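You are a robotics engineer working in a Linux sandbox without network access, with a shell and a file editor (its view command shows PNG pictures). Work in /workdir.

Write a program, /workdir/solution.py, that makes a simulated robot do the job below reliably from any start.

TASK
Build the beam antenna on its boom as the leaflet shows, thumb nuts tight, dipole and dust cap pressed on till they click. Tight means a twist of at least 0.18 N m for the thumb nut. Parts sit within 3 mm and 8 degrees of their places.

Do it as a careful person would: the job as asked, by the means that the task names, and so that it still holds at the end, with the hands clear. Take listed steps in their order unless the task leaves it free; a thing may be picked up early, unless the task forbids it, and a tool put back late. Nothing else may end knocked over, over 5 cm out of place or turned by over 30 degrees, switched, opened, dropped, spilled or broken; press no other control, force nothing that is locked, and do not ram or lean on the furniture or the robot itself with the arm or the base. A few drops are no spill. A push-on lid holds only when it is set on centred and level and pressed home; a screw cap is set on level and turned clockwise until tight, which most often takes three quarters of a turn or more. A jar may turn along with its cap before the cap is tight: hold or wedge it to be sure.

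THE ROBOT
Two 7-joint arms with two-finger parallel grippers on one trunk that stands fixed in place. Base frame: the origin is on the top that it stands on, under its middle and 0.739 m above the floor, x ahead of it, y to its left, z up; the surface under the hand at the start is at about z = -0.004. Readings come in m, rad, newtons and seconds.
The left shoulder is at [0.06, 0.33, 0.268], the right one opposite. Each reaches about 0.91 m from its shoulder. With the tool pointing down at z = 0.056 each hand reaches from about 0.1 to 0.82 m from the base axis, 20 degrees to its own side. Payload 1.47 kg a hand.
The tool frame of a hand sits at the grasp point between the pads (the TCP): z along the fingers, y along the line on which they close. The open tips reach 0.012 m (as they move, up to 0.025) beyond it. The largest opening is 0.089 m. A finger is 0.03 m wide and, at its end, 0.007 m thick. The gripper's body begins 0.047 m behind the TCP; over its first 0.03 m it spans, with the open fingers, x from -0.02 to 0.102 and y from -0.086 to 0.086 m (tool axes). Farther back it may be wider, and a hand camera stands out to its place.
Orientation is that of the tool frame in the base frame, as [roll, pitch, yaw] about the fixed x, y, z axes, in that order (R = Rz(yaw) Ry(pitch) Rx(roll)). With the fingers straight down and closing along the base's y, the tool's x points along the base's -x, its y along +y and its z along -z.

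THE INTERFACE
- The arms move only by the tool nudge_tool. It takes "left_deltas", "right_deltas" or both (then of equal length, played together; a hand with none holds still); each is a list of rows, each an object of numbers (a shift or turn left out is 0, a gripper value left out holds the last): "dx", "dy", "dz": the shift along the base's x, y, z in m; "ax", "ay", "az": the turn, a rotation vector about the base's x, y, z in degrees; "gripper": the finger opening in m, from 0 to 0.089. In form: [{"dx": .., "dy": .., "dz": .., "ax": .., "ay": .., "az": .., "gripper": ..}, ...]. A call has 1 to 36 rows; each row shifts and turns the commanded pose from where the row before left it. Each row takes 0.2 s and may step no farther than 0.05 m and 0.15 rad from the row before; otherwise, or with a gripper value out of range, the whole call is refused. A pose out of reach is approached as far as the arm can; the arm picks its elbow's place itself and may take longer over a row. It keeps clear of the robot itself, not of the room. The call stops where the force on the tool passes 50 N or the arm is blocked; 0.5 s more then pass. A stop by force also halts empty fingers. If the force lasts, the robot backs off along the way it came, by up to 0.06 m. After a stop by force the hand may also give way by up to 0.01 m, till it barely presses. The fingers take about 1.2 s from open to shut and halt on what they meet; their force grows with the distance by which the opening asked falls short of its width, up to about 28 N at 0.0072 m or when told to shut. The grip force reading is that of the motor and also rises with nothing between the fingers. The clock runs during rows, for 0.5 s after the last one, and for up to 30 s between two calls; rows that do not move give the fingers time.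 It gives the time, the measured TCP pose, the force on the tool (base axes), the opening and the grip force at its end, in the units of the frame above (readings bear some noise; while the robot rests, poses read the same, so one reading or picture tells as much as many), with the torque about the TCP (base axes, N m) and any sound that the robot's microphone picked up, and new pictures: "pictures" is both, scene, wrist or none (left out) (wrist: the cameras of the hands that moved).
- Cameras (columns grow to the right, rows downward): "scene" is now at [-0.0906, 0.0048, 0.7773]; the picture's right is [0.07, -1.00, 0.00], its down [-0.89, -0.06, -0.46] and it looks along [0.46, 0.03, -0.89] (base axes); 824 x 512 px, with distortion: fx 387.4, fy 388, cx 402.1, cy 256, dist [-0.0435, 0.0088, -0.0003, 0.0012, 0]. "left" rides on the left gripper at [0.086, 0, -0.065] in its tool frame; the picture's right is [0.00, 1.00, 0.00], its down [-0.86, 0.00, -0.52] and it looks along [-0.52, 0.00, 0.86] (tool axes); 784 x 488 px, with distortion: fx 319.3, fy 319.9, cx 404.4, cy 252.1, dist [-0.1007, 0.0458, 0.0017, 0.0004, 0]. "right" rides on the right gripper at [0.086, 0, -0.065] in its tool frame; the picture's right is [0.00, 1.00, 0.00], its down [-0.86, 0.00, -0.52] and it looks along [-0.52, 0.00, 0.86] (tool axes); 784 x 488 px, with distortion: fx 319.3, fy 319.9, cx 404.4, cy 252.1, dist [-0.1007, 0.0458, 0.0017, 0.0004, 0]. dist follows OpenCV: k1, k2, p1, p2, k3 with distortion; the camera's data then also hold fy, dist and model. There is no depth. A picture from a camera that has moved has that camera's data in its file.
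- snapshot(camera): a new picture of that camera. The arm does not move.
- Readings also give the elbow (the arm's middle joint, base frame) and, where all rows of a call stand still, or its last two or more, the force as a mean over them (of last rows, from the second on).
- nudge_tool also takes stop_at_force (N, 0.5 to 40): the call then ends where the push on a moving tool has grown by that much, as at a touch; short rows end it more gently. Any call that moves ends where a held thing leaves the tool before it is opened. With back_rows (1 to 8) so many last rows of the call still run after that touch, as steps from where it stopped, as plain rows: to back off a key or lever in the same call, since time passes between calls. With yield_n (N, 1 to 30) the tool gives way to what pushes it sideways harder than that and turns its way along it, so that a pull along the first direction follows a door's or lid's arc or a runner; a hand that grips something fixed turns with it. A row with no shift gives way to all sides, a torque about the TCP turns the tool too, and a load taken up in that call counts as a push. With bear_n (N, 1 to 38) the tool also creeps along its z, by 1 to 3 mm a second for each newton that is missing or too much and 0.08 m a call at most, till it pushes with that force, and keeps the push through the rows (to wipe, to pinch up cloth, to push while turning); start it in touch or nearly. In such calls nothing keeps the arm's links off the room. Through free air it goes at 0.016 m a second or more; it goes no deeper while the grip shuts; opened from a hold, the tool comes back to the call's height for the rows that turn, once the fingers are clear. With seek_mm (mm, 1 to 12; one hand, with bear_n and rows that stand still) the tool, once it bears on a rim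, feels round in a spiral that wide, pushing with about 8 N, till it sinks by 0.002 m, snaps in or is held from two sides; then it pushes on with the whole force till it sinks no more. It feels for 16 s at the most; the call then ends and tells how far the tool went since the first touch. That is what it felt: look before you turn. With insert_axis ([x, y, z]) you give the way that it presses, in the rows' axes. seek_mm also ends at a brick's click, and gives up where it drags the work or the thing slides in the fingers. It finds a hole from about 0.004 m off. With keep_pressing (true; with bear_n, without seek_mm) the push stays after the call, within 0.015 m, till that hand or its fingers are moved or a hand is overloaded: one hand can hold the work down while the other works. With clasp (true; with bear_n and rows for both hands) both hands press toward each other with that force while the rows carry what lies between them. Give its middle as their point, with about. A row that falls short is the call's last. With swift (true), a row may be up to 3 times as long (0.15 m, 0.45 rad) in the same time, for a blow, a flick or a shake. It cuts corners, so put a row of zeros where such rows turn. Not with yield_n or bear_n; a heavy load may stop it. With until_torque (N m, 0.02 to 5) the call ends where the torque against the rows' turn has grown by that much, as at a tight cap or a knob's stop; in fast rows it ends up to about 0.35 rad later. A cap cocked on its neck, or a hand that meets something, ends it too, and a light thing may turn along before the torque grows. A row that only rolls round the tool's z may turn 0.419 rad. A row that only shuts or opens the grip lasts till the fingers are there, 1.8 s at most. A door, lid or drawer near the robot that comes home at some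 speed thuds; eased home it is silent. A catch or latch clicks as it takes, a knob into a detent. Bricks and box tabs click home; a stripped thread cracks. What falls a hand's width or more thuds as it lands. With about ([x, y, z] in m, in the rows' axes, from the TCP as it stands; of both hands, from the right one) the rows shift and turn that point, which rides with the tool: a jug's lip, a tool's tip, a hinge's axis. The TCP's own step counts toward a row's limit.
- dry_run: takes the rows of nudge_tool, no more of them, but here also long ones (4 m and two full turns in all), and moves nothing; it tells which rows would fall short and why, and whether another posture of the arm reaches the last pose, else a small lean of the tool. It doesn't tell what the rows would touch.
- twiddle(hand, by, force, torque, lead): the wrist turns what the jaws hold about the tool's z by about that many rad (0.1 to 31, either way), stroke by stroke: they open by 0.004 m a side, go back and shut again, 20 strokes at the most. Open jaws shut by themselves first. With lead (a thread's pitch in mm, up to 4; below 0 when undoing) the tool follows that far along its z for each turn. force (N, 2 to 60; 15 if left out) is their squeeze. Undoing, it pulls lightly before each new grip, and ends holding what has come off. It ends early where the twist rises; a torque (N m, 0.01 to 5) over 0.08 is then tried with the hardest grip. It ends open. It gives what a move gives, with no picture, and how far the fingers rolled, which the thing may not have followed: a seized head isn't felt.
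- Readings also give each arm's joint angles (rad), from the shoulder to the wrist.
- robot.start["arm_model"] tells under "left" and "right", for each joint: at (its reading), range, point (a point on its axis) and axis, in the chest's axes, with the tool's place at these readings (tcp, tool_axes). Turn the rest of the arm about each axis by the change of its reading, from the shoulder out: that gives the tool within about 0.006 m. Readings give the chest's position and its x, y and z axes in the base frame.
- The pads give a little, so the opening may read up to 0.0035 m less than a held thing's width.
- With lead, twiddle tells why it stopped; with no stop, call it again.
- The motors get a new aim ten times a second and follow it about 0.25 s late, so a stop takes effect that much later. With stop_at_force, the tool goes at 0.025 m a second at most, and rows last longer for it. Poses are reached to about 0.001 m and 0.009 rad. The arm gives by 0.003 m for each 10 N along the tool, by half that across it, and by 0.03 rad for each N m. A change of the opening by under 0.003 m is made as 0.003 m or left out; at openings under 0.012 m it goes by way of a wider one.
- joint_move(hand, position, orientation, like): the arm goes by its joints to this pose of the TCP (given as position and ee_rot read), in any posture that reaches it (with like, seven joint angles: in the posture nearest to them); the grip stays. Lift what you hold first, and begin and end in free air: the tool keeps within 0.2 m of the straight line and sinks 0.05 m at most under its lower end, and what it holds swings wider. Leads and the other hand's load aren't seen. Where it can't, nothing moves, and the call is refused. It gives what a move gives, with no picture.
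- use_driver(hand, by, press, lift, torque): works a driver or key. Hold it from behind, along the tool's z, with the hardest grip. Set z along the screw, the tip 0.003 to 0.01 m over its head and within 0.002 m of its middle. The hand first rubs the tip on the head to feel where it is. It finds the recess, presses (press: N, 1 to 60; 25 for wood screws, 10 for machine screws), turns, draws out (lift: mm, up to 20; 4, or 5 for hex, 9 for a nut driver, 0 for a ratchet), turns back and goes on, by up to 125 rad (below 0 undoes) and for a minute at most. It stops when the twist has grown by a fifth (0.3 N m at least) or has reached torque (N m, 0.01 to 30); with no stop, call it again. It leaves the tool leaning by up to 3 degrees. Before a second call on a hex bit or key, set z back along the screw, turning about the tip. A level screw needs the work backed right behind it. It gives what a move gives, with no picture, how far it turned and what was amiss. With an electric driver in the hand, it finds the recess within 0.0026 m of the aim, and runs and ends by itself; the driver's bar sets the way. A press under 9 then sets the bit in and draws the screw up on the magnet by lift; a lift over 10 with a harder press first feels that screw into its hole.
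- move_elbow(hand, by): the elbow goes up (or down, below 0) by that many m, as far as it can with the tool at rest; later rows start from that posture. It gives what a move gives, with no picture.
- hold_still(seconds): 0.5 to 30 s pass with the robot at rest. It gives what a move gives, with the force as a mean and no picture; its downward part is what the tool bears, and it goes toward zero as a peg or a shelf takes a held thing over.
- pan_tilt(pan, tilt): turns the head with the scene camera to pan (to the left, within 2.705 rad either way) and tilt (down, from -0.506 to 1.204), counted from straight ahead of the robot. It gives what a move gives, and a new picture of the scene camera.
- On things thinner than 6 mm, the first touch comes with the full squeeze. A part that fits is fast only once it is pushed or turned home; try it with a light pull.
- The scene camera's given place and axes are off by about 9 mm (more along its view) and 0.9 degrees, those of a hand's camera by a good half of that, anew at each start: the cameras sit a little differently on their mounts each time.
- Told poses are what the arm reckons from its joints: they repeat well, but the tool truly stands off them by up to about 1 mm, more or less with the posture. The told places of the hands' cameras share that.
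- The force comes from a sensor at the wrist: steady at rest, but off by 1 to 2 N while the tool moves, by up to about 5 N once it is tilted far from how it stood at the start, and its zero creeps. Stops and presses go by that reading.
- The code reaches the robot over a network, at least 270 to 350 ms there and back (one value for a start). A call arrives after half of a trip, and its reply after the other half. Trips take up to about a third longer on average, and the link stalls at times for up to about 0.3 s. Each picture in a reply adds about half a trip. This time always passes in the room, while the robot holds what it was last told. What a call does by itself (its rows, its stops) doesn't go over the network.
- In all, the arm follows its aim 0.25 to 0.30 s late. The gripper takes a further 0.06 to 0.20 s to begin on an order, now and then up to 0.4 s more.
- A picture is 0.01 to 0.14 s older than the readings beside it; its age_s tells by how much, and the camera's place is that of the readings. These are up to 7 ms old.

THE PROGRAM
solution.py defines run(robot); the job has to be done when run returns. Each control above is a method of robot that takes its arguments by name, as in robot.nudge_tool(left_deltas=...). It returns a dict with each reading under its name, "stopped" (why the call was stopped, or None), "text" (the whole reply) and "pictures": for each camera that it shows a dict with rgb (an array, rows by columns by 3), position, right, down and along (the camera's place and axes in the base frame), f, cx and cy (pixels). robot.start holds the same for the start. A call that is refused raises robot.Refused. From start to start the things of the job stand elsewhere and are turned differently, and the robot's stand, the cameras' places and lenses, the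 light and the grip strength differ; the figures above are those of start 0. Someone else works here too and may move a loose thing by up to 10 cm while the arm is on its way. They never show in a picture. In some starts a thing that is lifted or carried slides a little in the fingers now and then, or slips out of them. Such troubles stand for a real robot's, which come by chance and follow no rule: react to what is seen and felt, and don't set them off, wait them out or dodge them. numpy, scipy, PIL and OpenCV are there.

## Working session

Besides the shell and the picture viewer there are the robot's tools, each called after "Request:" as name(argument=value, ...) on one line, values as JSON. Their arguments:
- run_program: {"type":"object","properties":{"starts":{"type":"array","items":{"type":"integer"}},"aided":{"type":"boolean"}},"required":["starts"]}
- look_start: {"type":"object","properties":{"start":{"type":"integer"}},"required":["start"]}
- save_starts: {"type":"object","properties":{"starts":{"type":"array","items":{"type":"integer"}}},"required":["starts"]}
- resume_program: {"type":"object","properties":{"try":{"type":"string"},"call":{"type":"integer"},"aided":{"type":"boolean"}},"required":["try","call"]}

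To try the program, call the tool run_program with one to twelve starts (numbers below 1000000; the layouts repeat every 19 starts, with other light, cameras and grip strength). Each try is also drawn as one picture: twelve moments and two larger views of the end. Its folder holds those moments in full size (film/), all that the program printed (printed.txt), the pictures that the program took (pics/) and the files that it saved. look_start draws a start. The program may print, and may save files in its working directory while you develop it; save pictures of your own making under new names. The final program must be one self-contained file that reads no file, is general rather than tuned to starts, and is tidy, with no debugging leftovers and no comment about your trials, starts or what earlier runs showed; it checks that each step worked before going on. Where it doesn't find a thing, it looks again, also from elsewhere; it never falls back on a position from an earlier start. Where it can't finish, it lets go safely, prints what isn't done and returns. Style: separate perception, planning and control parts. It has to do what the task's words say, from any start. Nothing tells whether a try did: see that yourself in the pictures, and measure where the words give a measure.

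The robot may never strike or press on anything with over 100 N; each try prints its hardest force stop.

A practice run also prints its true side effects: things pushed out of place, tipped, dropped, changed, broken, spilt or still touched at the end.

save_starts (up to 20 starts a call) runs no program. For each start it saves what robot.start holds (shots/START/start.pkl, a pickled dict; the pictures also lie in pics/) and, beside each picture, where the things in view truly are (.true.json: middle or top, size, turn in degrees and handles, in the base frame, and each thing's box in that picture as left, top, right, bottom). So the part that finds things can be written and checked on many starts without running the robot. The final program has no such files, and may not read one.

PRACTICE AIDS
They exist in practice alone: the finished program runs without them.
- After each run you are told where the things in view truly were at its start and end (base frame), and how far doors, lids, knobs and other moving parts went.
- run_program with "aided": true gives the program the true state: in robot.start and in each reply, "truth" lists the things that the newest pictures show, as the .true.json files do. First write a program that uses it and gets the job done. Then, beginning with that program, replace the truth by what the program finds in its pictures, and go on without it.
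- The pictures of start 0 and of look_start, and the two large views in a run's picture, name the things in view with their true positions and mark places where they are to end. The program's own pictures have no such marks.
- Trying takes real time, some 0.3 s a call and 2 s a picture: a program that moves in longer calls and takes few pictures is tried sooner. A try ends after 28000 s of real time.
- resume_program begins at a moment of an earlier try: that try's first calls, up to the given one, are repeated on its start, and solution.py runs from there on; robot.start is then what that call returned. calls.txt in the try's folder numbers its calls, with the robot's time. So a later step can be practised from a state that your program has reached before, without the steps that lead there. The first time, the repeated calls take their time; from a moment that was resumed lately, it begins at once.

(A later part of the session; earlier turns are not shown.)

```bash
cd /workdir && cat src/f_plan.py
```

```text
def box(frame, x, y, z):
    """An obstacle with the given ranges (mm) in a frame."""
    ranges = np.array([x, y, z]) * MM
    return frame @ pose(ranges.mean(1)), np.abs(np.diff(ranges)[:, 0]) / 2


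def box_corners(obstacle):
    frame, half = obstacle
    return apply(frame, block(*np.outer(half, (-1, 1))))


class Sighting:
    """A place where a loose part seems to lie; each view that agrees adds to its votes."""

    def __init__(self, kind, place, votes):
        self.kind, self.place, self.votes = kind, place, votes

    def is_at(self, kind, place):
        return self.kind is kind and length(self.place[:2, 3] - place[:2, 3]) < (0.06 if kind.long else 0.022)


class Bench:
    """What is known to stand on the bench. Its frame is where the boom first stood, square to the wall."""

    X_RANGE, Y_RANGE = (-0.53, 0.66), (-0.42, 0.35)

    def __init__(self, boom, shoulders):
        self.frame = self.boom = boom
        self.shoulders = shoulders
        self.leaflet = self.board = self.rack = None
        self.built = []
        self.loose = []
        self.bumps = []
        self.clutter = False

    @property
    def level(self):
        return self.boom[2, 3]

    def foot_box(self):
        return box(self.boom, (-113, 107), (-60, 60), (0, 15))

    def boom_boxes(self):
        boxes = [box(self.boom, (-194, 194), (-10.5, 10.5), (49, BOOM_TOP)),
                 box(self.boom, (-23, 17), (-20, 20), (15, 50)),
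                 box(self.boom, (SOCKET_PLACE - 15, SOCKET_PLACE + 15), (-20, 20), (BOOM_TOP, SOCKET_TOP))]
        boxes += [box(self.boom, (x - 3, x + 3), (-3, 3), (BOOM_TOP, STUD_TOP)) for x in STUD_PLACES]
        return boxes + [box(self.boom @ seat.place, *ranges) for seat in self.built for ranges in seat.kind.bounds]

    @staticmethod
    def mast_boxes():
        return [box(np.eye(4), (-55, 55), (-55, 55), (-10, 25)), box(np.eye(4), (-60, 75), (-28, 28), (25, 135)),
                box(pose(0.12 * Z, turn(-9.5 * DEG * Y)), (-30, 25), (-25, 25), (0, 400))]

    def leaflet_boxes(self):
        panel = self.leaflet @ pose(-96 * MM * Y, turn(62.1 * DEG * X))
        return [box(panel, (-211, 211), (0, 299), (-3, 2)), box(self.leaflet, (-211, 211), (-96, 97), (0, 2)),
                box(self.leaflet, (-110, 110), (0, 97), (0, 170))]

    def plate_boxes(self):
        return [box(pose([*s[:2], self.level]), (-88, 72), (-72, 72), (0, 6)) for s in self.shoulders]

    def furniture(self):
        """The wall, the neighbouring jobs, the head, and the larger things of this job."""
        boxes = [box(self.frame, (-2000, 2000), (358, 900), (0, 2000)),
                 box(self.frame, (660, 1500), (-350, 360), (0, 200)),
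                 box(self.frame, (820, 1500), (150, 360), (0, 280)),
                 box(self.frame, (-1500, -518), (-110, 140), (0, 40)),
                 box(self.frame, (-555, -515), (65, 115), (0, 92)),
                 box(self.frame, (-1500, -760), (-200, 140), (0, 100)),
                 box(self.frame, (-1500, -700), (140, 360), (0, 280)),
                 box(np.eye(4), (-170, -20), (-60, 60), (450, 860)),
                 box(self.board, (-95, 95), (-100, 100), (0, 8)), self.foot_box()]
        boxes += [box(self.rack, *ranges) for ranges in RACK_BLOCKS if self.rack is not None]
        return boxes + self.boom_boxes() + self.mast_boxes() + self.leaflet_boxes() + self.plate_boxes()

    def obstacles(self):
        parts = [box(s.place, *ranges) for s in self.loose if s.votes > 1.2 for ranges in s.kind.bounds]
        return self.furniture() + parts + self.bumps

    def height_over(self, points):
        """How far points are from what a part could lie on."""
        return np.minimum(points[..., 2] - self.level, box_distance(self.furniture(), points))

    def distance(self, points):
        """How far points are from the bench top and from all on it."""
        return np.minimum(points[..., 2] - self.level, box_distance(self.obstacles(), points))

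    def masks(self, view):
        """Pixels that show tall furniture; those that show dark plates; and those on top of the boom's foot."""
        groups = (self.boom_boxes() + self.mast_boxes() + self.leaflet_boxes(), self.plate_boxes() + [self.foot_box()],
                  [box(self.boom, (-107, 101), (-54, 54), (14, 15))])
        return [view.silhouette([fine_edges(box_corners(b)) for b in boxes], np.eye(4), 2) for boxes in groups]

    def note(self, top):
        """Takes in what a top view shows, and doubts what it should show but does not."""
        self.clutter = np.where(top.open, top.coloured, self.clutter)
        confirmed = []
        wanted = dict.fromkeys(seat.kind for seat in SEATS if seat not in self.built)
        for kind in wanted:
            for place, suits in top.spots(kind):
                sighting = next((s for s in self.loose if s.is_at(kind, place)), None)
                if sighting is None:
                    sighting = Sighting(kind, place, 0)
                    self.loose.append(sighting)
                if 3 * suits > 0.8 * sighting.votes:
                    sighting.place = place
                sighting.votes = max(sighting.votes, min(sighting.votes + suits, 3 * suits))
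                confirmed.append(sighting)
        for sighting in self.loose:
            if sighting not in confirmed and top.sees(sighting.place[:3, 3]):
                sighting.votes -= 1
        self.loose = [s for s in self.loose if s.votes > 0 and s.kind in wanted]

    def forget(self, kind, place):
        """Drops the sightings that a part with this pose accounts for."""
        def within(sighting):
            return kind.shape.distance(apply(inverse(place), sighting.place[None, :3, 3]))[0] < 6 * MM
        self.loose = [s for s in self.loose if not s.is_at(kind, place) and not within(s)]

    def note_bump(self, tool, opening):
        """Something unseen lies under one of the finger tips."""
        half, tip = opening / MM / 2, tip_reach(opening) / MM
        self.bumps += [box(tool, (-12, 12), (side * (half + 1), side * (half + 7)), (tip, tip + 6)) for side in (1, -1)]

    def doubt_around(self, place):
        self.bumps = []
        for sighting in self.loose:
            if length(sighting.place[:3, 3] - place[:3, 3]) < 0.1:
                sighting.votes = min(sighting.votes, 0.1)

    def expect(self, kind, place):
        self.forget(kind, place)
        self.loose.append(Sighting(kind, place, 3.5))


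def free_spots(bench, room):
    """Points on the bare bench with this much room around them."""
    cells = np.mgrid[0:bench.clutter.shape[1]:30, 0:bench.clutter.shape[0]:30].reshape(2, -1).T
    clutter = np.pad(cv2.erode(bench.clutter.astype(np.uint8), brush(5)), 1, constant_values=1)
    clear = cv2.distanceTransform(1 - clutter, cv2.DIST_L2, 3)[cells[:, 1], cells[:, 0]] * TopView.CELL
    points = apply(bench.frame, np.c_[cells * TopView.CELL + [bench.X_RANGE[0], bench.Y_RANGE[0]], 0 * clear])
    clear = np.minimum(clear, box_distance(bench.obstacles(), points))
    for shoulder in bench.shoulders:
        clear = np.minimum(clear, length((points - shoulder)[:, :2]) - 0.17)
    return points[(clear > room) & (points[:, 0] > 0.12)]


def box_distance(boxes, points):
    nearest = np.inf
    for frame, half in boxes:
        over = np.abs((points - frame[:3, 3]) @ frame[:3, :3]) - half
        outside = np.maximum(over, 0)
        depth = np.minimum(np.maximum(np.maximum(over[..., 0], over[..., 1]), over[..., 2]), 0)
        nearest = np.minimum(nearest, np.sqrt(np.einsum("...i,...i", outside, outside)) + depth)
    return nearest


def fine_edges(corners):
    """Points on all lines between the corners, so that a large box can be drawn through a bending lens."""
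    shares = np.linspace(0, 0.5, 4)[:, None, None, None]
    return (corners * shares + corners[:, None] * (1 - shares)).reshape(-1, 3)


def tool_axes(approach, closing):
    return np.stack([np.cross(closing, approach), closing, approach], 1)


def downward(azimuth, lean=0.0):
    """Tool axes with the fingers down and the camera toward the azimuth; a lean lifts the camera."""
    return tool_axes(-Z, bearing(azimuth - np.pi / 2)) @ turn(lean * Y)


class Planner:
    """Chooses postures and ways for one arm that keep clear of the bench and of the robot.

    The more setbacks a step has had, the more its choices stray from the cheapest one.
    """

    def __init__(self, arm, bench, posture, opening, load, other_balls, setbacks):
        self.arm, self.bench, self.posture, self.other_balls = arm, bench, posture, other_balls
        self.load, self.on_tool = load, np.r_[hand_balls(opening), load]
        self.delicate = FINGER_BALLS + len(load)
        self.setbacks = setbacks

    def hand_gaps(self, tools):
        """Room around the gripper's body, and around its fingers and load, at the tool poses."""
        middles = self.on_tool[:, :3] @ tools[:, :3, :3].transpose(0, 2, 1) + tools[:, None, :3, 3]
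        gaps = self.bench.distance(middles) - self.on_tool[:, 3]
        return gaps[:, :-self.delicate].min(1), gaps[:, -self.delicate:].min(1)

    def gaps(self, postures):
        """Room between the arm and the bench's things, and between the arm and the robot."""
        middles, radii, links = self.arm.balls(postures, self.on_tool)
        moving = links > 2
        to_bench = (self.bench.distance(middles[:, moving]) - radii[moving] - 8 * MM * (links[moving] < 7)).min(1)
        others, other_radii = self.other_balls
        far, near = links > 4, links < 3
        return to_bench, np.minimum(
            ball_gap(middles[:, moving], radii[moving], others[None], other_radii),
            ball_gap(middles[:, far], radii[far], middles[:, near], radii[near]))

    def ranked(self, tools, costs, room=3 * MM):
        """(cost, number, posture) for those tool poses that the arm can take, the cheapest first."""
        tools = np.array(tools)
        costs = costs + 0.3 * min(self.setbacks, 4) * np.random.default_rng(self.setbacks).random(len(tools))
        body, fingers = self.hand_gaps(tools)
        left, found = np.flatnonzero((body > max(room, 2 * MM)) & (fingers > room)), []
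        for swivels in ((0,), (0.5, -0.5, 1.0, -1.0)):
            if len(left) == 0:
                break
            numbers, swivel = np.repeat(left, len(swivels)), np.tile(swivels, len(left))
            postures, good = self.arm.reach(tools[numbers], swivel)
            if not good.any():
                continue
            numbers, postures = numbers[good], postures[good]
            to_bench, to_robot = self.gaps(postures)
            strain = (8 * np.maximum(0.25 - self.arm.room(postures), 0) + 100 * np.maximum(0.03 - to_robot, 0)
                      + 2 * np.maximum(0.8 - postures[:, 3], 0) + 6 * np.maximum(postures[:, 3] - 2.95, 0)
                      + 2 * np.maximum(0.4 - np.abs(postures[:, 5]), 0))
            total = (costs[numbers] + strain + 60 * np.maximum(room + 0.015 - body[numbers], 0)
                     + 0.5 * np.abs(postures[:, 2]) + 0.1 * np.abs(postures - self.posture).max(1))
            clear = (to_bench > room) & (to_robot > 4 * MM)
            found += zip(total[clear], numbers[clear], postures[clear])
            left = np.setdiff1d(left, numbers[clear & (strain < 0.3)])
            left = left[costs[left] < min((f[0] for f in found), default=np.inf)]
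        return sorted(found, key=lambda f: f[0])

    def looks(self, target, size, camera, distances, apart=()):
        """Ranked postures from which the hand's camera has a free sight of a target, away from earlier eyes."""
        tools, costs = [], []
        for azimuth, lean, distance in itertools.product(range(0, 360, 30), (-25, -10, 5, 20, 35), distances):
            axes = downward(azimuth * DEG, lean * DEG)
            tools.append(pose(target - axes @ apply(camera, distance * Z), axes))
            costs.append(((lean - 10) / 28) ** 2 + 8 * (distance - distances[0]))
        tools, costs = np.array(tools), np.array(costs)
        eyes = (tools @ camera)[:, :3, 3]
        shares = np.linspace(0.2, 0.9, 12)
        lines = target + (eyes - target)[:, None] * shares[:, None]
        free = box_distance(self.bench.furniture(), lines)
        for shoulder in self.bench.shoulders:
            free = np.minimum(free, length((lines - shoulder)[..., :2]) - 0.05)
        costs += 300 * np.maximum(size * (1 - shares) - free, 0).max(1)
        for eye in apart:
            costs += 6 * np.maximum(0.5 - angle_between(eyes - target, eye - target), 0)
        order = np.argsort(costs)
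        return [posture for _, _, posture in self.ranked(tools[order], costs[order], 12 * MM)]

    def looks_from(self, target, camera, azimuth, lean, distance):
        """Ranked postures from which the hand's camera sees a target from about this side."""
        changes = np.array(list(itertools.product((0, 0.25, -0.25, 0.5, -0.5), (0, 0.17, 0.35), (0, 0.04))))
        axes = [downward(azimuth + a, lean + b) for a, b, _ in changes]
        tools = [pose(target - a @ apply(camera, (distance + c) * Z), a) for a, c in zip(axes, changes[:, 2])]
        return [posture for _, _, posture in self.ranked(tools, np.abs(changes) @ [0.6, 0.6, 3], 0.025)]

    def overviews(self, target, camera):
        """Ranked postures from which the hand's camera looks down on a wide stretch around a target."""
        tools, costs = [], []
        for azimuth, lean, distance in itertools.product(range(0, 360, 30), (25, 10, -5), (0.36, 0.3, 0.44)):
            axes = downward(azimuth * DEG, lean * DEG)
            tools.append(pose(target - axes @ apply(camera, distance * unit([0, -0.12, 1])), axes))
            costs.append((25 - lean) / 30 + 5 * abs(distance - 0.36))
        return [posture for _, _, posture in self.ranked(tools, costs, 0.03)]

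    def backed_off(self, posture, by, room):
        """The posture after a straight shift of the tool; None if that way is not clear."""
        tool = self.arm.tools(posture)[0]
        goals = np.array([shifted(tool, share * by) for share in np.linspace(0, 1, 8)])
        postures, good = self.arm.solve(goals, [posture] * len(goals))
        to_bench, to_robot = self.gaps(postures)
        smooth = np.abs(np.diff(postures, axis=0)).max() < 0.15
        return postures[-1] if good.all() and smooth and to_bench.min() > 0.7 * room and to_robot.min() > 3 * MM else None

    def sidestep(self, by):
        """The least level shift after which the tool can be drawn back by so much without its load catching the boom."""
        load = apply(self.arm.tools(self.posture)[0], self.load[:, :3])
        swept = load + np.linspace(0.3, 1.2, 12)[:, None, None] * by
        for reach, angle in itertools.product((0, 0.012, 0.025, 0.045, 0.07), range(0, 360, 30)):
            aside = reach * bearing(angle * DEG)
            if box_distance(self.bench.boom_boxes(), swept + aside).min() > 5 * MM:
                if reach == 0 or self.backed_off(self.posture, aside, MM) is not None:
                    return aside
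        return np.zeros(3)

    def _straight(self, a, b, ends, room):
        """Whether all joints may turn evenly from one posture to the other; near the way's ends less room will do."""
        postures = np.linspace(a, b, int(np.abs((b - a) * [3, 3, 2, 2, 1, 1, 0.6]).max() / 0.06) + 3)
        for gaps, wanted in zip(self.gaps(np.r_[ends, postures]), (room, 0.6 * room)):
            eased = gaps[:2, None] - 1.5 * MM + 1.6 * room * np.abs(postures - ends[:, None]).max(2)
            if (gaps[2:] < np.minimum(wanted, eased.min(0))).any():
                return False
        return True

    def _legs(self, a, b):
        """Stops on the way from one posture to the other, between which the tool goes fairly straight."""
        places = self.arm.tools(np.linspace(a, b, 15))[:, :3, 3]
        chord = np.linspace(places[0], places[-1], len(places))
        if length(places - chord).max() < 0.17 and places[:, 2].min() > chord[:, 2].min() - 0.035:
            return [b]
        return self._legs(a, (a + b) / 2) + self._legs((a + b) / 2, b)

    def _stops(self, ends):
        """The ends of a way, and postures above and beside them through which it may lead."""
        stops = list(ends)
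        for posture, tool in zip(ends, self.arm.tools(ends)):
            outward = unit((tool[:3, 3] - self.arm.shoulder) * [1, 1, 0])
            shifts = [-0.06 * tool[:3, 2], 0.06 * Z, 0.13 * Z, 0.22 * Z, 0.12 * (Z + outward), 0.12 * (Z - outward),
                      0.1 * (Z + X), 0.1 * (Z - X)]
            postures, good = self.arm.solve([shifted(tool, s) for s in shifts], [posture] * len(shifts))
            stops += list(postures[good])
            stops += [np.array([posture[0] + posture[2], -0.5, 0, 2.35, 0, 1.3, roll]) for roll in ends[:, 6]]
        stops += [np.array([0, lift, 0, 1.8 - lift, 0, 1.3, roll]) for lift in (-0.3, -0.8) for roll in ends[:, 6]]
        return np.array(stops)

    def _route(self, stops, room):
        """The numbers of the stops on the shortest clear route from the first to the second, or None."""
        cost = np.abs((stops - stops[:, None]) * [1.5, 1.5, 1, 1, 1, 1, 0.5]).max(2) + 0.6
        frontier, reached = [(0.0, [0])], set()
        while frontier:
            frontier.sort(key=lambda f: -f[0] - cost[f[1][-1], 1] * (f[1][-1] != 1))
            spent, route = frontier.pop()
            if route[-1] in reached or (len(route) > 1 and not self._straight(*stops[route[-2:]], stops[:2], room)):
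                continue
            if route[-1] == 1:
                return route
            reached.add(route[-1])
            frontier += [(spent + cost[route[-1], i], route + [i]) for i in range(len(stops)) if i not in reached]
        return None

    def way(self, goal, room):
        """Postures that lead to the goal with this much room around the arm, or None."""
        stops = self._stops(np.array([self.posture, goal]))
        route = self._route(stops, room)
        return route and [leg for a, b in zip(route, route[1:]) for leg in self._legs(stops[a], stops[b])]


def ball_gap(a, a_radii, b, b_radii):
    """The least gap between two sets of balls, for each posture."""
    squares = (a * a).sum(2)[:, :, None] + (b * b).sum(2)[:, None] - 2 * a @ b.transpose(0, 2, 1)
    return (np.sqrt(np.maximum(squares, 0)) - a_radii[:, None] - b_radii).min((1, 2))


FROM_BELOW = 128 * DEG


class Grip:
    """A way to hold a part: the tool's pose in the part's axes, and the part's width there."""

    def __init__(self, tool, width, cost):
        self.tool, self.width, self.cost = tool, width, cost


def grips(kind, down):
    """Ways to take a part as it lies; down is given in its axes."""
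    found = []

    def add(axes, tips, width, cost, give=4.5):
        slant = angle_between(axes[:, 2], down)
        for shallow in np.linspace(0, 1, 4) if slant < 52 * DEG else ():
            tool = pose(tips - (tip_reach(width) + shallow * give * MM) * axes[:, 2], axes)
            found.append(Grip(tool, width, cost + 0.5 * slant + abs(axes[:, 1] @ down) + 2 * shallow ** 2))

    for (closing, width), lean in itertools.product(kind.jaws, np.arange(-165, 181, 15) * DEG):
        axes = tool_axes(-Z, closing) @ turn(lean * Y)
        aside = np.clip(14 * np.sin(lean), -7, 7) * MM * axes[:, 0]
        if lean == 0:
            add(axes, kind.tips * Z, width, 20 * width)
        elif abs(lean) > FROM_BELOW:
            add(axes, kind.shape.pieces[0].mean(0) + 3 * MM * axes[:, 2] + aside, width, 5 + 2 * (np.pi - abs(lean)))
        else:
            tips = min(-kind.tips + MM, 4 * MM) * axes[:, 2] + aside
            add(axes, tips, width, 2.5 + abs(lean) + (0 if -50 * DEG < lean < 95 * DEG else 6))
    if kind.flat:
        thickness, reach = kind.flat
        for end, edge, lean, out in itertools.product((1, -1), (1, -1), (0, -15, -30), (56, 66, 48)):
            axes = tool_axes(edge * X, edge * end * Z) @ turn(lean * DEG * Y)
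            tips = np.array([edge * reach, end * out, 0]) * MM
            add(axes, tips, thickness * MM, 6 - lean / 20 + abs(out - 58) / 10, reach + 2)
    return found


def squared(held, grip):
    """A part's pose in the hand once the shut jaws have centred it and turned it square to them."""
    pads = pose(0.018 * Z)
    held = pads @ pose(axes=align(held[:3, :3] @ grip.tool[:3, 1], Y)) @ inverse(pads) @ held
    held[1, 3] = inverse(grip.tool)[1, 3]
    return held


def laying_poses(kind, held, spots):
    """Poses, with their costs, in which a held part can be let go over the spots; upright is best."""
    found = []
    axis = Y if kind.long else held[1, :3]
    for tilt, cost in ((0, 0), (12, 0.5), (-12, 0.5), (24, 1.5), (-24, 1.5), (90, 5), (-90, 5), (180, 6)):
        for spot, angle, drop in itertools.product(spots, range(0, 360, 45), (3, 7)):
            axes = turn(angle * DEG * Z) @ turn(tilt * DEG * axis)
            height = drop * MM - (kind.shape.corners @ axes[2]).min()
            if (axes @ held[2, :3])[2] < -0.4:
                found.append((pose(spot + height * Z, axes), cost + drop / 5))
    return found


def taking_grips(kind, held, width):
    """Ways for the other hand to take a part that is held by its flat end, or from below."""
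    giver = inverse(held)
    if kind.long and abs(held[1, 2]) > 0.5:
        return [min((g for g in grips(kind, -Z) if g.tool[1, 0] * giver[1, 3] < 0), key=lambda g: g.cost)]
    if kind.long:
        return [min((g for g in grips(kind, edge) if g.tool[1, 3] * giver[1, 0] < -0.02), key=lambda g: g.cost)
                for edge in (X, -X)]
    # The fingers come aslant, so that just their corners go in between the jaws that hold the part.
    reached = apply(giver, [[x, 0, tip_reach(width)] for x in (-0.013, 0.013)])[:, 2].max()
    corner = max(reached - width / 2 + 3.5 * MM, -4.5 * MM) * Z
    found = []
    for closing in np.outer((1, -1), unit(np.cross(Z, giver[:3, 1]))):
        across = max(kind.jaws, key=lambda jaws: jaws[0] @ closing)[1]
        axes = tool_axes(-Z, closing) @ turn(45 * DEG * Y)
        found.append(Grip(pose(corner - axes @ [-0.015, 0, tip_reach(across)], axes), across, 0))
    return found


def meetings(options, held, boom, toward):
    """Where two hands can both hold a part: the taker's grip, its tool's pose, the giver's, and a cost."""
    found = []
    for grip, swing, slant, roll in itertools.product(options, (0, -25, 25, -50, 50), (30, 45, 60, 75), range(4)):
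        outward = bearing(toward + swing * DEG)
        back = np.sin(slant * DEG) * outward + np.cos(slant * DEG) * Z
        taker = pose(axes=tool_axes(-back, np.cross(Z, outward)) @ turn(roll * np.pi / 2 * Z))
        giver = taker @ inverse(grip.tool) @ inverse(held)
        cost = abs(swing) / 100 + (slant * DEG) ** 2 + angle_between(giver[:3, 2], -Z) ** 2
        for along, across, height in itertools.product((0, -0.08, 0.08), (-0.1, -0.04, 0.03), (0.17, 0.22, 0.28)):
            place = apply(boom, [0, across, height]) * [1, 0, 1] + along * Y
            if giver[2, 2] < 0.1:
                found.append((grip, shifted(taker, place), shifted(giver, place), cost + 5 * height))
    return found
```

```bash
cd /workdir && sed -n 1,330p src/h_job.py
```

```text
# ======================================================================
# The job
# ======================================================================

class Scout:
    """Takes the cameras where they are needed, and keeps the bench's record."""

    def __init__(self, link, hands):
        self.link, self.hands = link, hands
        self.bench = None
        self.head_mount = np.eye(4)

    def head_view(self, picture):
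        view = View(picture, self.head_mount)
        for hand in self.hands:
            view.cover(*hand.balls())
        return view

    def head_views(self):
        for pan in (0, -0.5, 0.5):
            self.link.call("pan_tilt", pan=pan, tilt=1.08)
            self.link.call("hold_still", seconds=0.5)
            yield self.head_view(self.link.picture("scene"))

    def set_up(self):
        """Finds the boom and the furniture, measures the hand cameras' mounts, and surveys the bench."""
        for view in itertools.chain([self.head_view(self.link.readings["pictures"]["scene"])], self.head_views()):
            boom = find_boom(view)
            if boom is not None:
                break
        else:
            raise Trouble("the boom was not found")
        self.bench = Bench(levelled(boom), [hand.arm.shoulder for hand in self.hands])
        self._find_furniture(view)
        for hand in self.hands:
            hand.bench = self.bench
        for hand in self.hands:
            hand.other.park()
            self._calibrate(hand)
            self.bench.frame = self.bench.boom = hand.boom
            level_on_boom(view, hand.boom)
            self._find_furniture(view)
            self.sweep(hand)
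        self.head_mount = inverse(view.told) @ view.pose

    def _find_furniture(self, view):
        boom = self.bench.boom
        self.bench.leaflet = find_flat(view, LEAFLET, boom @ pose([-0.02, 0.24, 0]), (0.15, 0.15))
        self.bench.board = find_flat(view, BOARD, boom @ pose([0.33, 0.02, 0]), (0.12, 0.12))

    def _calibrate(self, hand):
        target = apply(self.bench.boom, 0.05 * Z)
        outward = heading(target - hand.arm.shoulder)
        views, tools = [], []
        for around, lean, distance in ((-135, 10, 0.24), (-60, 0, 0.22), (0, 25, 0.26), (60, 5, 0.2), (135, 15, 0.24),
                                       (90, 20, 0.3), (30, 10, 0.3), (-30, 10, 0.3), (-90, 20, 0.3)):
            postures = hand.planner().looks_from(target, hand.camera, outward + around * DEG, lean * DEG, distance)
            with contextlib.suppress(Trouble):
                hand.travel(postures)
                views.append(hand.view())
                tools.append(hand.pose)
            if len(views) >= 5:
                guess, _ = max((scan(view, BOOM, self.bench.boom, (0.03, 0.03), 3 * MM, 3 * DEG, DEG)
                                for view in views[-5:]), key=lambda found: found[1])
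                hand.mount, hand.boom = calibrate(views, tools, hand.opening, guess)
                if support(views, BOOM, hand.boom) > 0.55:
                    return
        raise Trouble(f"the {hand.side} camera does not show the boom clearly")

    def look(self, hand, postures):
        hand.travel(postures)
        top = TopView(hand.view(), self.bench)
        self.bench.note(top)
        return top

    def sweep(self, hand, targets=((0.08, -0.14), (0.12, 0.12), (0.4, 0.14), (0.4, -0.12))):
        """Looks over the hand's own half of the bench."""
        side = -np.sign(hand.arm.shoulder[1])
        for x, y in targets:
            with contextlib.suppress(Trouble):
                self.look(hand, hand.planner().overviews(apply(self.bench.frame, [side * x, y, 0]), hand.camera))

    def ready(self, hand):
        hand.other.park()
        if hand.kind is None and hand.opening < WIDE_OPEN - 4 * MM:
            hand.grip(WIDE_OPEN)

    def _searches(self):
        """Looks ever farther afield."""
        yield
        for view in self.head_views():
            self.bench.note(TopView(view, self.bench))
            yield
        for targets in (((0.05, -0.12), (0.25, 0), (0.05, 0.1)), ((0.42, 0.22), (0.45, -0.05), (0.45, -0.3), (0.15, -0.3))):
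            for hand in self.hands:
                self.ready(hand)
                self.sweep(hand, targets)
                yield

    def locate(self, kind):
        """Finds a loose part; gives the hand that is near it, its pose and that hand's views of it."""
        empty = []
        for round_, _ in enumerate(self._searches()):
            for _ in range(4):
                likely = [s for s in self.bench.loose if s.kind is kind and s.votes > 0.8 - 0.11 * round_
                          and not any(s.is_at(kind, place) for place in empty)]
                if not likely:
                    break
                spot = max(likely, key=lambda s: s.votes).place
                hand = min(self.hands, key=lambda h: length(h.arm.shoulder - spot[:3, 3]))
                found = self.examine(hand, kind, spot)
                if found:
                    self._note_rack(spot, found[1])
                    return hand, *found
                self.bench.loose = [s for s in self.bench.loose if not s.is_at(kind, spot)]
                empty.append(spot)
        raise Trouble(f"no loose {kind.name} was found")

    def _note_rack(self, spot, views):
        around = self.bench.frame @ pose([-0.35, 0, 0], turn(10 * DEG * Z))
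        if length(spot[:3, 3] - around[:3, 3]) < 0.3:
            rack, merit = find_rack(views, around)
            if merit > 0.28:
                self.bench.rack = rack

    def examine(self, hand, kind, spot):
        """The pose of the part near a spot, seen from two sides, and those views; None if there is none."""
        self.ready(hand)
        distances = (0.23, 0.28) if kind.long else (0.17, 0.21, 0.26)
        eyes, seen = [], []
        for _ in range(6):
            postures = hand.planner().looks(spot[:3, 3], 0.025, hand.camera, distances, eyes)
            if not postures or len(eyes) > len(seen) + 1:
                break
            top = self.look(hand, postures)
            eyes.append(top.view.eye)
            near = [(length(place[:2, 3] - spot[:2, 3]), suits, place) for place, suits in top.spots(kind)]
            far, _, place = min(near, key=lambda n: n[0] - 0.1 * n[1], default=(np.inf, 0, None))
            if far > 0.15:
                continue
            if far > (0.06 if kind.long else 0.025):
                eyes, seen = eyes[-1:] if far < 0.06 else [], []
            spot = place
            if far < 0.06:
                seen.append((top.view, spot[:3, 3]))
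            if len(seen) > 1:
                views, points = zip(*seen[-2:])
                middle = meeting_point(views, points, spot[:3, 3])
                place, merit = identify(views, kind, pose(middle, spot[:3, :3]), self.bench)
                least = min(support([view], kind.shape, place) for view in views)
                if merit > max(0.75 - 0.06 * len(seen), 0.48) and least > 0.3:
                    return place, list(views)
        return None

    def look_again(self, hand, kind, place, views):
        """The part's pose with one more view, which must not show that it has gone from where it lay."""
        views.append(hand.view(length(place[:3, 3] - (hand.pose @ hand.camera)[:3, 3])))
        if len(edge_votes(views[-1:], kind.shape, place)) < 25:
            return place
        if best_fit(views[-1:], kind.shape, [place], leeway(1, 1.5), (7, 5, 3, 2))[1] > 0.28:
            return refine(views, kind.shape, place)
        if hand.other.kind:
            return place
        self.bench.note(TopView(views[-1], self.bench))
        raise Trouble(f"the {kind.name} has been moved")

    def _boom_view(self, hand, view, mask_built):
        parts = [(seat.kind, hand.boom @ seat.place) for seat in self.bench.built if mask_built]
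        for kind, place in parts + ([(hand.kind, hand.part)] if hand.kind else []):
            view.blocked |= view.silhouette(kind.shape.pieces, place, 4)
        return view

    def boom_in(self, hand, view, seat):
        """The boom as this close view has it; None if it is no longer where it was."""
        boom, merit = follow_boom([self._boom_view(hand, view, True)], hand.boom, 0)
        shift = step_between(hand.boom @ seat.place, boom @ seat.place)[:3]
        return boom if merit > 0.35 and length(shift) < 2.5 * MM else None

    def find_boom_again(self, hand):
        views = []
        for _ in range(4):
            eyes = [view.eye for view in views]
            hand.travel(hand.planner().looks(apply(hand.boom, 0.13 * Z), 0.01, hand.camera, (0.24, 0.3), eyes))
            views.append(self._boom_view(hand, hand.view(), False))
            boom, merit = follow_boom(views[-3:], hand.boom, 0.12)
            if len(views) > 1 and merit > 0.4:
                hand.other.boom = boom @ inverse(hand.boom) @ hand.other.boom
                hand.boom = self.bench.boom = boom
                return
        raise Trouble("the boom was not found again")

    def on_seat(self, hand, seat):
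        """How far above its seat the part stands, seen from where the hand is; None if it does not show there."""
        place = hand.boom @ seat.place
        guesses = [shifted(place, height * Z) for height in np.arange(0, seat.rest + 3 * MM, 2 * MM)]
        found, merit = best_fit([hand.view()], seat.kind.shape, guesses, leeway((0.2, 0.2, 2), (0.3, 0.3, 2)), (6, 4, 3, 2, 2))
        return found[2, 3] - place[2, 3] if merit > 0.3 else None

    def near_seat(self, hand, seat):
        """The pose of a part on or near its seat, seen from two sides, and those views; None if there is none."""
        self.ready(hand)
        place, views = hand.boom @ seat.place, []
        for _ in range(2):
            target = place[:3, 3] + 0.01 * Z
            hand.travel(hand.planner().looks(target, 0, hand.camera, (0.2, 0.25), [view.eye for view in views]))
            views.append(hand.view())
        guesses = [place @ pose(height * Z, turn(angle * DEG * Z))
                   for height in np.arange(0, seat.entry + MM, 4 * MM) for angle in (0, -6, 6, -15, 15)]
        found, merit = best_fit(views, seat.kind.shape, guesses, leeway((1, 1, 3), 4), (7, 5, 3, 2, 2))
        return (found, views) if merit > 0.3 else None


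class Handler:
    """Picks parts up, passes them from hand to hand and lays them down."""

    def __init__(self, scout):
        self.scout, self.bench = scout, scout.bench

    def fetch(self, kind):
        hand, place, views = self.scout.locate(kind)
        self.bench.forget(kind, place)
        if self._plan(hand, kind, place) is None and self._plan(hand.other, kind, place) is not None:
            hand = hand.other
            place, views = self.scout.examine(hand, kind, place) or (place, views)
        self.pick(hand, kind, place, views)
        return hand

    @staticmethod
    def _plan(hand, kind, place):
        """The best grip, the opening before it and the posture to start from; None if there is none."""
        options, found = grips(kind, -place[2, :3]), []
        for (spare, extra), width in itertools.product(((16, 0), (10, 1)), {grip.width for grip in options}):
            some = [grip for grip in options if grip.width == width]
            planner = hand.planner(width + spare * MM)
            ranked = planner.ranked([place @ grip.tool for grip in some], [grip.cost + extra for grip in some], 1.2 * MM)
            found += [(cost, some[i], width + spare * MM, posture, planner) for cost, i, posture in ranked[:20]]
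        for _, grip, opening, posture, planner in sorted(found, key=lambda f: f[0]):
            start = planner.backed_off(posture, -0.05 * (place @ grip.tool)[:3, 2], 1.2 * MM)
            if start is not None:
                return grip, opening, start
        return None

    def pick(self, hand, kind, place, views):
        self.bench.forget(kind, place)
        try:
            plan = self._plan(hand, kind, place)
            if plan is None:
                self.bench.doubt_around(place)
                raise Trouble(f"no grip on the {kind.name} is in reach")
            above = self._take(hand, kind, place, views, *plan)
        except Trouble:
            self.bench.expect(kind, place)
            raise
        self.bench.bumps = []
        hand.shift(4 * MM * Z)
        aside = hand.planner().sidestep(hand.offset(above)[0])
        if aside.any():
            hand.shift(aside, 5 * MM, stop_at_force=6)
        hand.move(shifted(above, aside), 5 * MM, stop_at_force=8)
        self.inspect(hand)

    def _take(self, hand, kind, place, views, grip, opening, start):
        """Goes in from the start posture and shuts the jaws on the part; gives the pose that it came from."""
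        hand.grip(opening)
        hand.travel([start])
        above = hand.pose
        try:
            place = self.scout.look_again(hand, kind, place, views)
            if hand.move(place @ grip.tool, 5 * MM, stop_at_force=4)["stopped"]:
                self.bench.note_bump(hand.pose, opening)
                raise Trouble(f"the fingers met something beside the {kind.name}")
            hand.settle(place @ grip.tool)
            place = self.scout.look_again(hand, kind, place, views)
            if length(hand.offset(place @ grip.tool)[0]) > 1.5 * MM:
                hand.settle(place @ grip.tool)
            held = squared(inverse(hand.pose) @ place, grip)
            hand.grip(grip.width - 10 * MM)
            if abs(hand.opening - grip.width) > 2.5 * MM:
                hand.grip(opening)
                raise Trouble(f"the fingers missed the {kind.name}")
        except Trouble:
            hand.move(above)
            raise
        hand.kind, hand.held, hand.width = kind, held, grip.width
        return above

    def inspect(self, hand):
        """Finds how the part now sits in the hand; gives the view."""
        view = hand.view()
        if hand.has_lost_part():
            raise Trouble(f"the {hand.kind.name} slipped out of the fingers")
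        if not hand.holds_by_end():
            held, merit = find_in_hand(view, hand.kind.shape, hand.pose, hand.held)
            if merit < 0.15:
                raise Trouble(f"the {hand.kind.name} has shifted in the fingers")
            hand.held = held
        return view

    @staticmethod
    def _plan_meeting(giver):
        """The giver's posture, and the other hand's grip, its opening before it and its posture to start from."""
        taker = giver.other
        options = taking_grips(giver.kind, giver.held, giver.width)
        opening = options[0].width + 20 * MM
        toward = heading(taker.arm.shoulder - giver.arm.shoulder)
        chosen, taking, giving, costs = zip(*meetings(options, giver.held, giver.boom, toward))
        alone = taker.planner(opening, giver.balls(giver.parked()))
        taker_costs = {i: cost for cost, i, _ in reversed(alone.ranked(taking, costs, 0.02))}
        both = [(cost + taker_costs[i] - costs[i], i, posture)
                for cost, i, posture in giver.planner().ranked(giving, costs, 0.02) if i in taker_costs]
        for _, i, posture in sorted(both, key=lambda b: b[0])[:40]:
            planner = taker.planner(opening, giver.balls(posture, with_fingers=False))
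            for _, _, there in planner.ranked([taking[i]], [0], 0.02):
                start = planner.backed_off(there, -0.06 * taking[i][:3, 2], 0.02)
                if start is not None:
                    return posture, chosen[i], opening, start
        raise Trouble("the hands cannot meet")

    def pass_on(self, giver):
        """Lets the other hand take the part from another side; gives that hand."""
        taker = giver.other
        taker.park()
        posture, *plan = self._plan_meeting(giver)
        giver.travel([posture])
        self.inspect(giver)
        self._take(taker, giver.kind, giver.part, [], *plan)
        giver.release(giver.width + 14 * MM)
        giver.shift(giver.pose[:3, :3] @ [0.02, 0, -0.06], 0.01)
```

```bash
cd /workdir && sed -n 330,630p src/h_job.py
```

```text
        giver.shift(giver.pose[:3, :3] @ [0.02, 0, -0.06], 0.01)
        giver.park()
        self.inspect(taker)
        return taker

    def put_down(self, hand):
        """Lays the held part on a free spot of the bench, as nearly upright as the grip allows."""
        kind = hand.kind
        spots = free_spots(self.bench, kind.shape.radius + (0 if kind.long else 0.04))
        home = hand.arm.shoulder * [1, 0.4, 0] + 0.2 * X
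        options = laying_poses(kind, hand.held, spots[np.argsort(length(spots - home))[:12:2]])
        planner = hand.planner(hand.width + 10 * MM)
        tools = [place @ inverse(hand.held) for place, _ in options]
        for _, i, posture in planner.ranked(tools, [cost for _, cost in options], 3 * MM)[:40] if options else ():
            start = planner.backed_off(posture, 0.05 * Z, 3 * MM)
            if start is not None:
                break
        else:
            raise Trouble(f"there is no place to lay the {kind.name} down")
        hand.travel([start])
        hand.move(shifted(tools[i], 6 * MM * Z), 3 * MM, stop_at_force=4)
        hand.move(shifted(tools[i], -8 * MM * Z), MM, stop_at_force=3)
        hand.release(hand.width + 10 * MM)
        hand.shift(-0.02 * tools[i][:3, 2] + 0.03 * Z, 0.01)
        self.bench.expect(kind, options[i][0])


class Fitter:
    """Sets held parts on the boom and makes them fast."""

    def __init__(self, scout, handler):
        self.scout, self.handler, self.link = scout, handler, scout.link

    @staticmethod
    def _stances(hand, tools, opening, rise):
        """Ranked postures from which the tool can go straight down to one of the poses."""
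        planner = hand.planner(opening)
        ranked = planner.ranked(tools, np.zeros(len(tools)), -0.5 * MM)[:6]
        starts = [planner.backed_off(posture, rise * Z, -MM) for _, _, posture in ranked]
        return [start for start in starts if start is not None]

    def stances(self, hand, seat):
        """Postures from which the part, as it is held, can be lowered onto its seat."""
        tools = [shifted(hand.boom @ place @ inverse(hand.held), seat.rest * Z) for place in seat.kind.alikes(seat.place)]
        return self._stances(hand, tools, hand.width + 4 * MM, seat.entry - seat.rest + 0.03)

    def _present(self, hand, seat, stances):
        """Brings the held part just short of its mate; gives the seat's height."""
        hand.travel(stances)
        place = min(seat.kind.alikes(seat.place), key=lambda p: length(step_between(hand.boom @ p, hand.part)[3:]))
        hand.approach(shifted(hand.boom @ place @ inverse(hand.held), (seat.entry + 16 * MM) * Z))
        seen = self.scout.boom_in(hand, self.handler.inspect(hand), seat)
        if seen is None:
            hand.shift(0.04 * Z)
            self.scout.find_boom_again(hand)
            raise Trouble("the boom has been moved")
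        goal = stepped(hand.boom, step_between(hand.boom, seen) / 2) @ place
        hand.approach(shifted(goal @ inverse(hand.held), (seat.entry + 4 * MM) * Z))
        return goal[2, 3]

    @staticmethod
    def _dab(hand, free, floor):
        """Goes down until the part bears or is at the floor's height; gives the push and the way gone."""
        push, sunk = np.zeros(3), 0
        while push[2] < 3.5 and hand.part[2, 3] > floor:
            push, sunk = hand.feel(-2 * MM * Z) - free, sunk + 2 * MM
            if hand.has_lost_part() or sunk > 0.03:
                raise Trouble(f"the {hand.kind.name} does not go down")
        return push, sunk

    def _find_hole(self, hand, seat, height, free):
        """Dabs the part on its mate, here and there, until it sinks in; gives the push on it."""
        start, aim = hand.pose, np.zeros(2)
        search = HoleSearch(hand.part[:3, 3] - (start @ hand.camera)[:3, 3])
        outward = unit((start[:3, 3] - hand.arm.shoulder) * [1, 1, 0])
        inside = floor = height + seat.entry - 4.5 * MM
        if seat.kind is NUTS:
            aside = np.round(5 * start[:3, 1]) * MM
            hand.shift(aside)
            _, sunk = self._dab(hand, free, floor)
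            inside, floor = hand.part[2, 3] - 1.3 * MM, hand.part[2, 3] - 4 * MM
            hand.nudge(hand.rows(sunk * Z, step=3 * MM) + hand.rows(-aside) + [{}] * 2)
        for _ in range(20):
            push, sunk = self._dab(hand, free, floor)
            if hand.part[2, 3] <= inside:
                return push
            search.missed(aim, hand.pose[:2, 3] - start[:2, 3], push + 0.3 * push[2] * outward)
            before, aim = aim, search.next_aim()
            hand.nudge(hand.rows(sunk * Z, step=3 * MM) + [{}] + hand.rows(np.r_[aim - before, 0]) + [{}] * 2)
            if (hand.read("mean force") - free)[2] < -4:
                return self._dab(hand, free, floor)[0]
        raise Trouble(f"the {seat.name} does not find its mate")

    def set_on(self, hand, seat, stances):
        """Lowers the held part onto its mate until it bears, and lets go; a push fit is first pressed in the grip."""
        height = self._present(hand, seat, stances)
        free = hand.feel()
        self.link.sounds = ""
        push = self._find_hole(hand, seat, height, free)
        if seat.kind is not NUTS:
            push = self._lower(hand, free, push, height + (-4 if seat.kind in PUSH_FITS else 4.2) * MM)
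            if hand.part[2, 3] > height + seat.rest + 4 * MM:
                raise Trouble(f"the {seat.name} does not go down")
        if seat.kind in PUSH_FITS:
            push = self._press(hand, free, push, 36 if seat.kind.long else 26, hand.pose[2, 3] - 2 * MM)
        self._relax(hand, free, push)
        hand.release(hand.width + 12 * MM)

    @staticmethod
    def _lower(hand, free, push, floor):
        """Lets the part down along its mate until it bears or is at the floor's height; gives the push on it."""
        hand.ease(free, push)
        if hand.part[2, 3] > floor + 8 * MM:
            hand.shift((floor + 4 * MM - hand.part[2, 3]) * Z, 2 * MM, stop_at_force=6)
        push = hand.ease(free, hand.feel() - free)
        for _ in range(12):
            if push[2] > 3 or hand.part[2, 3] < floor:
                break
            push = hand.ease(free, hand.feel(-2 * MM * Z) - free, 3)
        return push

    def clicked(self):
        """Whether the part has been heard to go home more often than to come off."""
        heard = self.link.sounds.count
        return heard("snap") + heard("click") > heard("pop")

    def _press(self, hand, free, push, most, floor):
        """Presses harder and harder until there is a click, the push is at its most or the tool at the floor."""
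        for _ in range(25):
            if self.clicked() or push[2] > most or hand.pose[2, 3] < floor:
                break
            push = hand.feel(-2 * MM * Z) - free
            push = hand.ease(free, push, 3.5 + 0.1 * push[2])
        return push

    @staticmethod
    def _relax(hand, free, push):
        for _ in range(14):
            if push[2] < 4:
                break
            push = hand.ease(free, hand.feel((2 if push[2] > 8 else 1) * MM * Z) - free, 4)

    def _go_over(self, hand, seat, tips, opening, rise):
        """Sets the empty hand upright over a seat, with the finger tips this far above the part's place."""
        reach = tip_reach(min(opening, 0.03)) + tips
        now = hand.pose
        upright = pose(apply(hand.boom @ seat.place, reach * Z), align(now[:3, 2], -Z) @ now[:3, :3])
        shift, twist = hand.offset(upright)
        if length(shift[:2]) > 5 * MM or length(twist) > 5 * DEG or abs(hand.opening - opening) > 5 * MM:
            hand.shift(-0.04 * now[:3, 2], 0.01)
            hand.grip(opening)
            tools = [pose(upright[:3, 3], downward(azimuth * DEG)) for azimuth in range(0, 360, 30)]
            hand.travel(self._stances(hand, tools, opening, rise))
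            upright = pose(upright[:3, 3], levelled(hand.pose)[:3, :3])
        if length(hand.offset(upright)[0]) > 3 * MM:
            hand.approach(upright)
        hand.settle(upright)

    def press_home(self, hand, seat):
        """Presses on the part's top with the shut fingers until it clicks."""
        top = seat.kind.shape.corners[:, 2].max()
        self._go_over(hand, seat, top + seat.rest + 5 * MM, 0, 0.02)
        free = hand.feel()
        push = self._press(hand, free, np.zeros(3), 42, hand.pose[2, 3] - seat.rest - 9 * MM)
        self._relax(hand, free, push)
        hand.shift(0.01 * Z)
        hand.grip(0.05)

    def screw_down(self, hand, seat):
        """Turns a nut down its stud until the twist is well over what counts as tight."""
        torque = 0.26
        for _ in range(7):
            height = self.scout.on_seat(hand, seat)
            if height is None:
                raise Trouble(f"the {seat.name} does not show on its stud")
            self._go_over(hand, seat, max(height, 0) + NUTS.tips + MM, 38 * MM, 0.03)
            stopped = self.link.call("twiddle", hand=hand.side, by=31, force=15, torque=torque, lead=1.0)["stopped"]
            if stopped and "torque asked" in stopped:
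                return
            if stopped:
                torque = max(torque - 0.02, 0.21)
        raise Trouble(f"the {seat.name} does not get tight")

    def fasten(self, hand, seat):
        if seat.kind is NUTS:
            self.screw_down(hand, seat)
        elif seat.kind in PUSH_FITS and not self.clicked():
            self.press_home(hand, seat)
        hand.shift(-0.045 * hand.pose[:3, 2], 0.01)
        if seat.kind in PUSH_FITS and not self.clicked():
            raise Trouble(f"the {seat.name} did not click")


class Job:
    """Goes through the leaflet's steps, and tries each again where something has gone wrong."""

    def __init__(self, robot):
        self.link = Link(robot)
        self.hands = left, right = Hand(self.link, "left"), Hand(self.link, "right")
        left.other, right.other = right, left
        self.scout = Scout(self.link, self.hands)
        self.handler = self.fitter = None

    def set_up(self):
        self.scout.set_up()
        self.handler = Handler(self.scout)
        self.fitter = Fitter(self.scout, self.handler)

    def _holder(self):
        return next((hand for hand in self.hands if hand.kind), None)

    def _hold_ready(self, seat):
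        """Gets the part into a hand that can set it on its seat; gives that hand and its postures for it."""
        for _ in range(6):
            hand = self._holder() or self.handler.fetch(seat.kind)
            while hand.holds_by_end() or hand.holds_from_below():
                hand = self.handler.pass_on(hand)
            stances = hand.holds_well() and self.fitter.stances(hand, seat)
            if stances:
                return hand, stances
            self.handler.put_down(hand)
        raise Trouble(f"the {seat.kind.name} cannot be turned upright")

    def _sits(self, hand, seat, slack):
        """Whether the part stands at most so far over its seat. One that sits askew is picked up again."""
        height = self.scout.on_seat(hand, seat)
        if height is not None and height < slack:
            return True
        found = self.scout.near_seat(hand, seat)
        if found is None:
            return False
        off = step_between(hand.boom @ seat.place, found[0])
        if off[2] < slack and length(off[3:5 if seat.kind.spins == 0 else 6]) < 7 * DEG:
            return True
        if seat.kind is not NUTS:
            self.handler.pick(hand, seat.kind, *found)
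        return False

    def build(self, seat):
        setter, mishaps, troubles = None, 0, []
        for attempt in range(16):
            for hand in self.hands:
                hand.setbacks = attempt
            try:
                if mishaps >= 2 and self._holder():
                    mishaps = 0
                    self.handler.put_down(self._holder())
                if setter is None or self._holder() or not self._sits(setter, seat, seat.entry + 2 * MM):
                    setter, stances = self._hold_ready(seat)
                    self.fitter.set_on(setter, seat, stances)
                self.fitter.fasten(setter, seat)
                if self._sits(setter, seat, 2.5 * MM):
                    self.scout.bench.built.append(seat)
                    return
            except Trouble as trouble:
                self._recover()
                troubles.append(str(trouble))
                if troubles.count(troubles[-1]) > 4:
                    raise
                print(f"{trouble}; trying again")
                mishaps = mishaps + 1 if self._holder() else 0
        raise Trouble(f"the {seat.name} could not be fitted")

    def _recover(self):
        """Notes where a lost part may have fallen, and lifts the hands off whatever they are near."""
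        self.link.call("hold_still", seconds=1)
        for hand in self.hands:
            if hand.has_lost_part():
                self.scout.bench.expect(hand.kind, pose([*hand.part[:2, 3], self.scout.bench.level + 0.01]))
                hand.release(hand.width + 8 * MM)
            if min(hand.planner().hand_gaps(hand.pose[None])) < 0.015:
                hand.shift(0.04 * Z, 4 * MM, stop_at_force=8)

    def finish(self):
        """Lays down what is still held, and takes the hands away from the work."""
        for hand in self.hands:
            with contextlib.suppress(Trouble):
                if hand.kind:
                    self.handler.put_down(hand)
            with contextlib.suppress(Trouble):
                hand.park()


def run(robot):
    job = Job(robot)
    left_to_do = list(SEATS)
    try:
        job.set_up()
        for seat in SEATS:
            job.build(seat)
            left_to_do.remove(seat)
    except Trouble as trouble:
        print(f"Stopped: {trouble}.")
    if job.scout.bench:
        job.finish()
    print("Not done: " + ", ".join(seat.name for seat in left_to_do) if left_to_do else "The antenna is built.")
```

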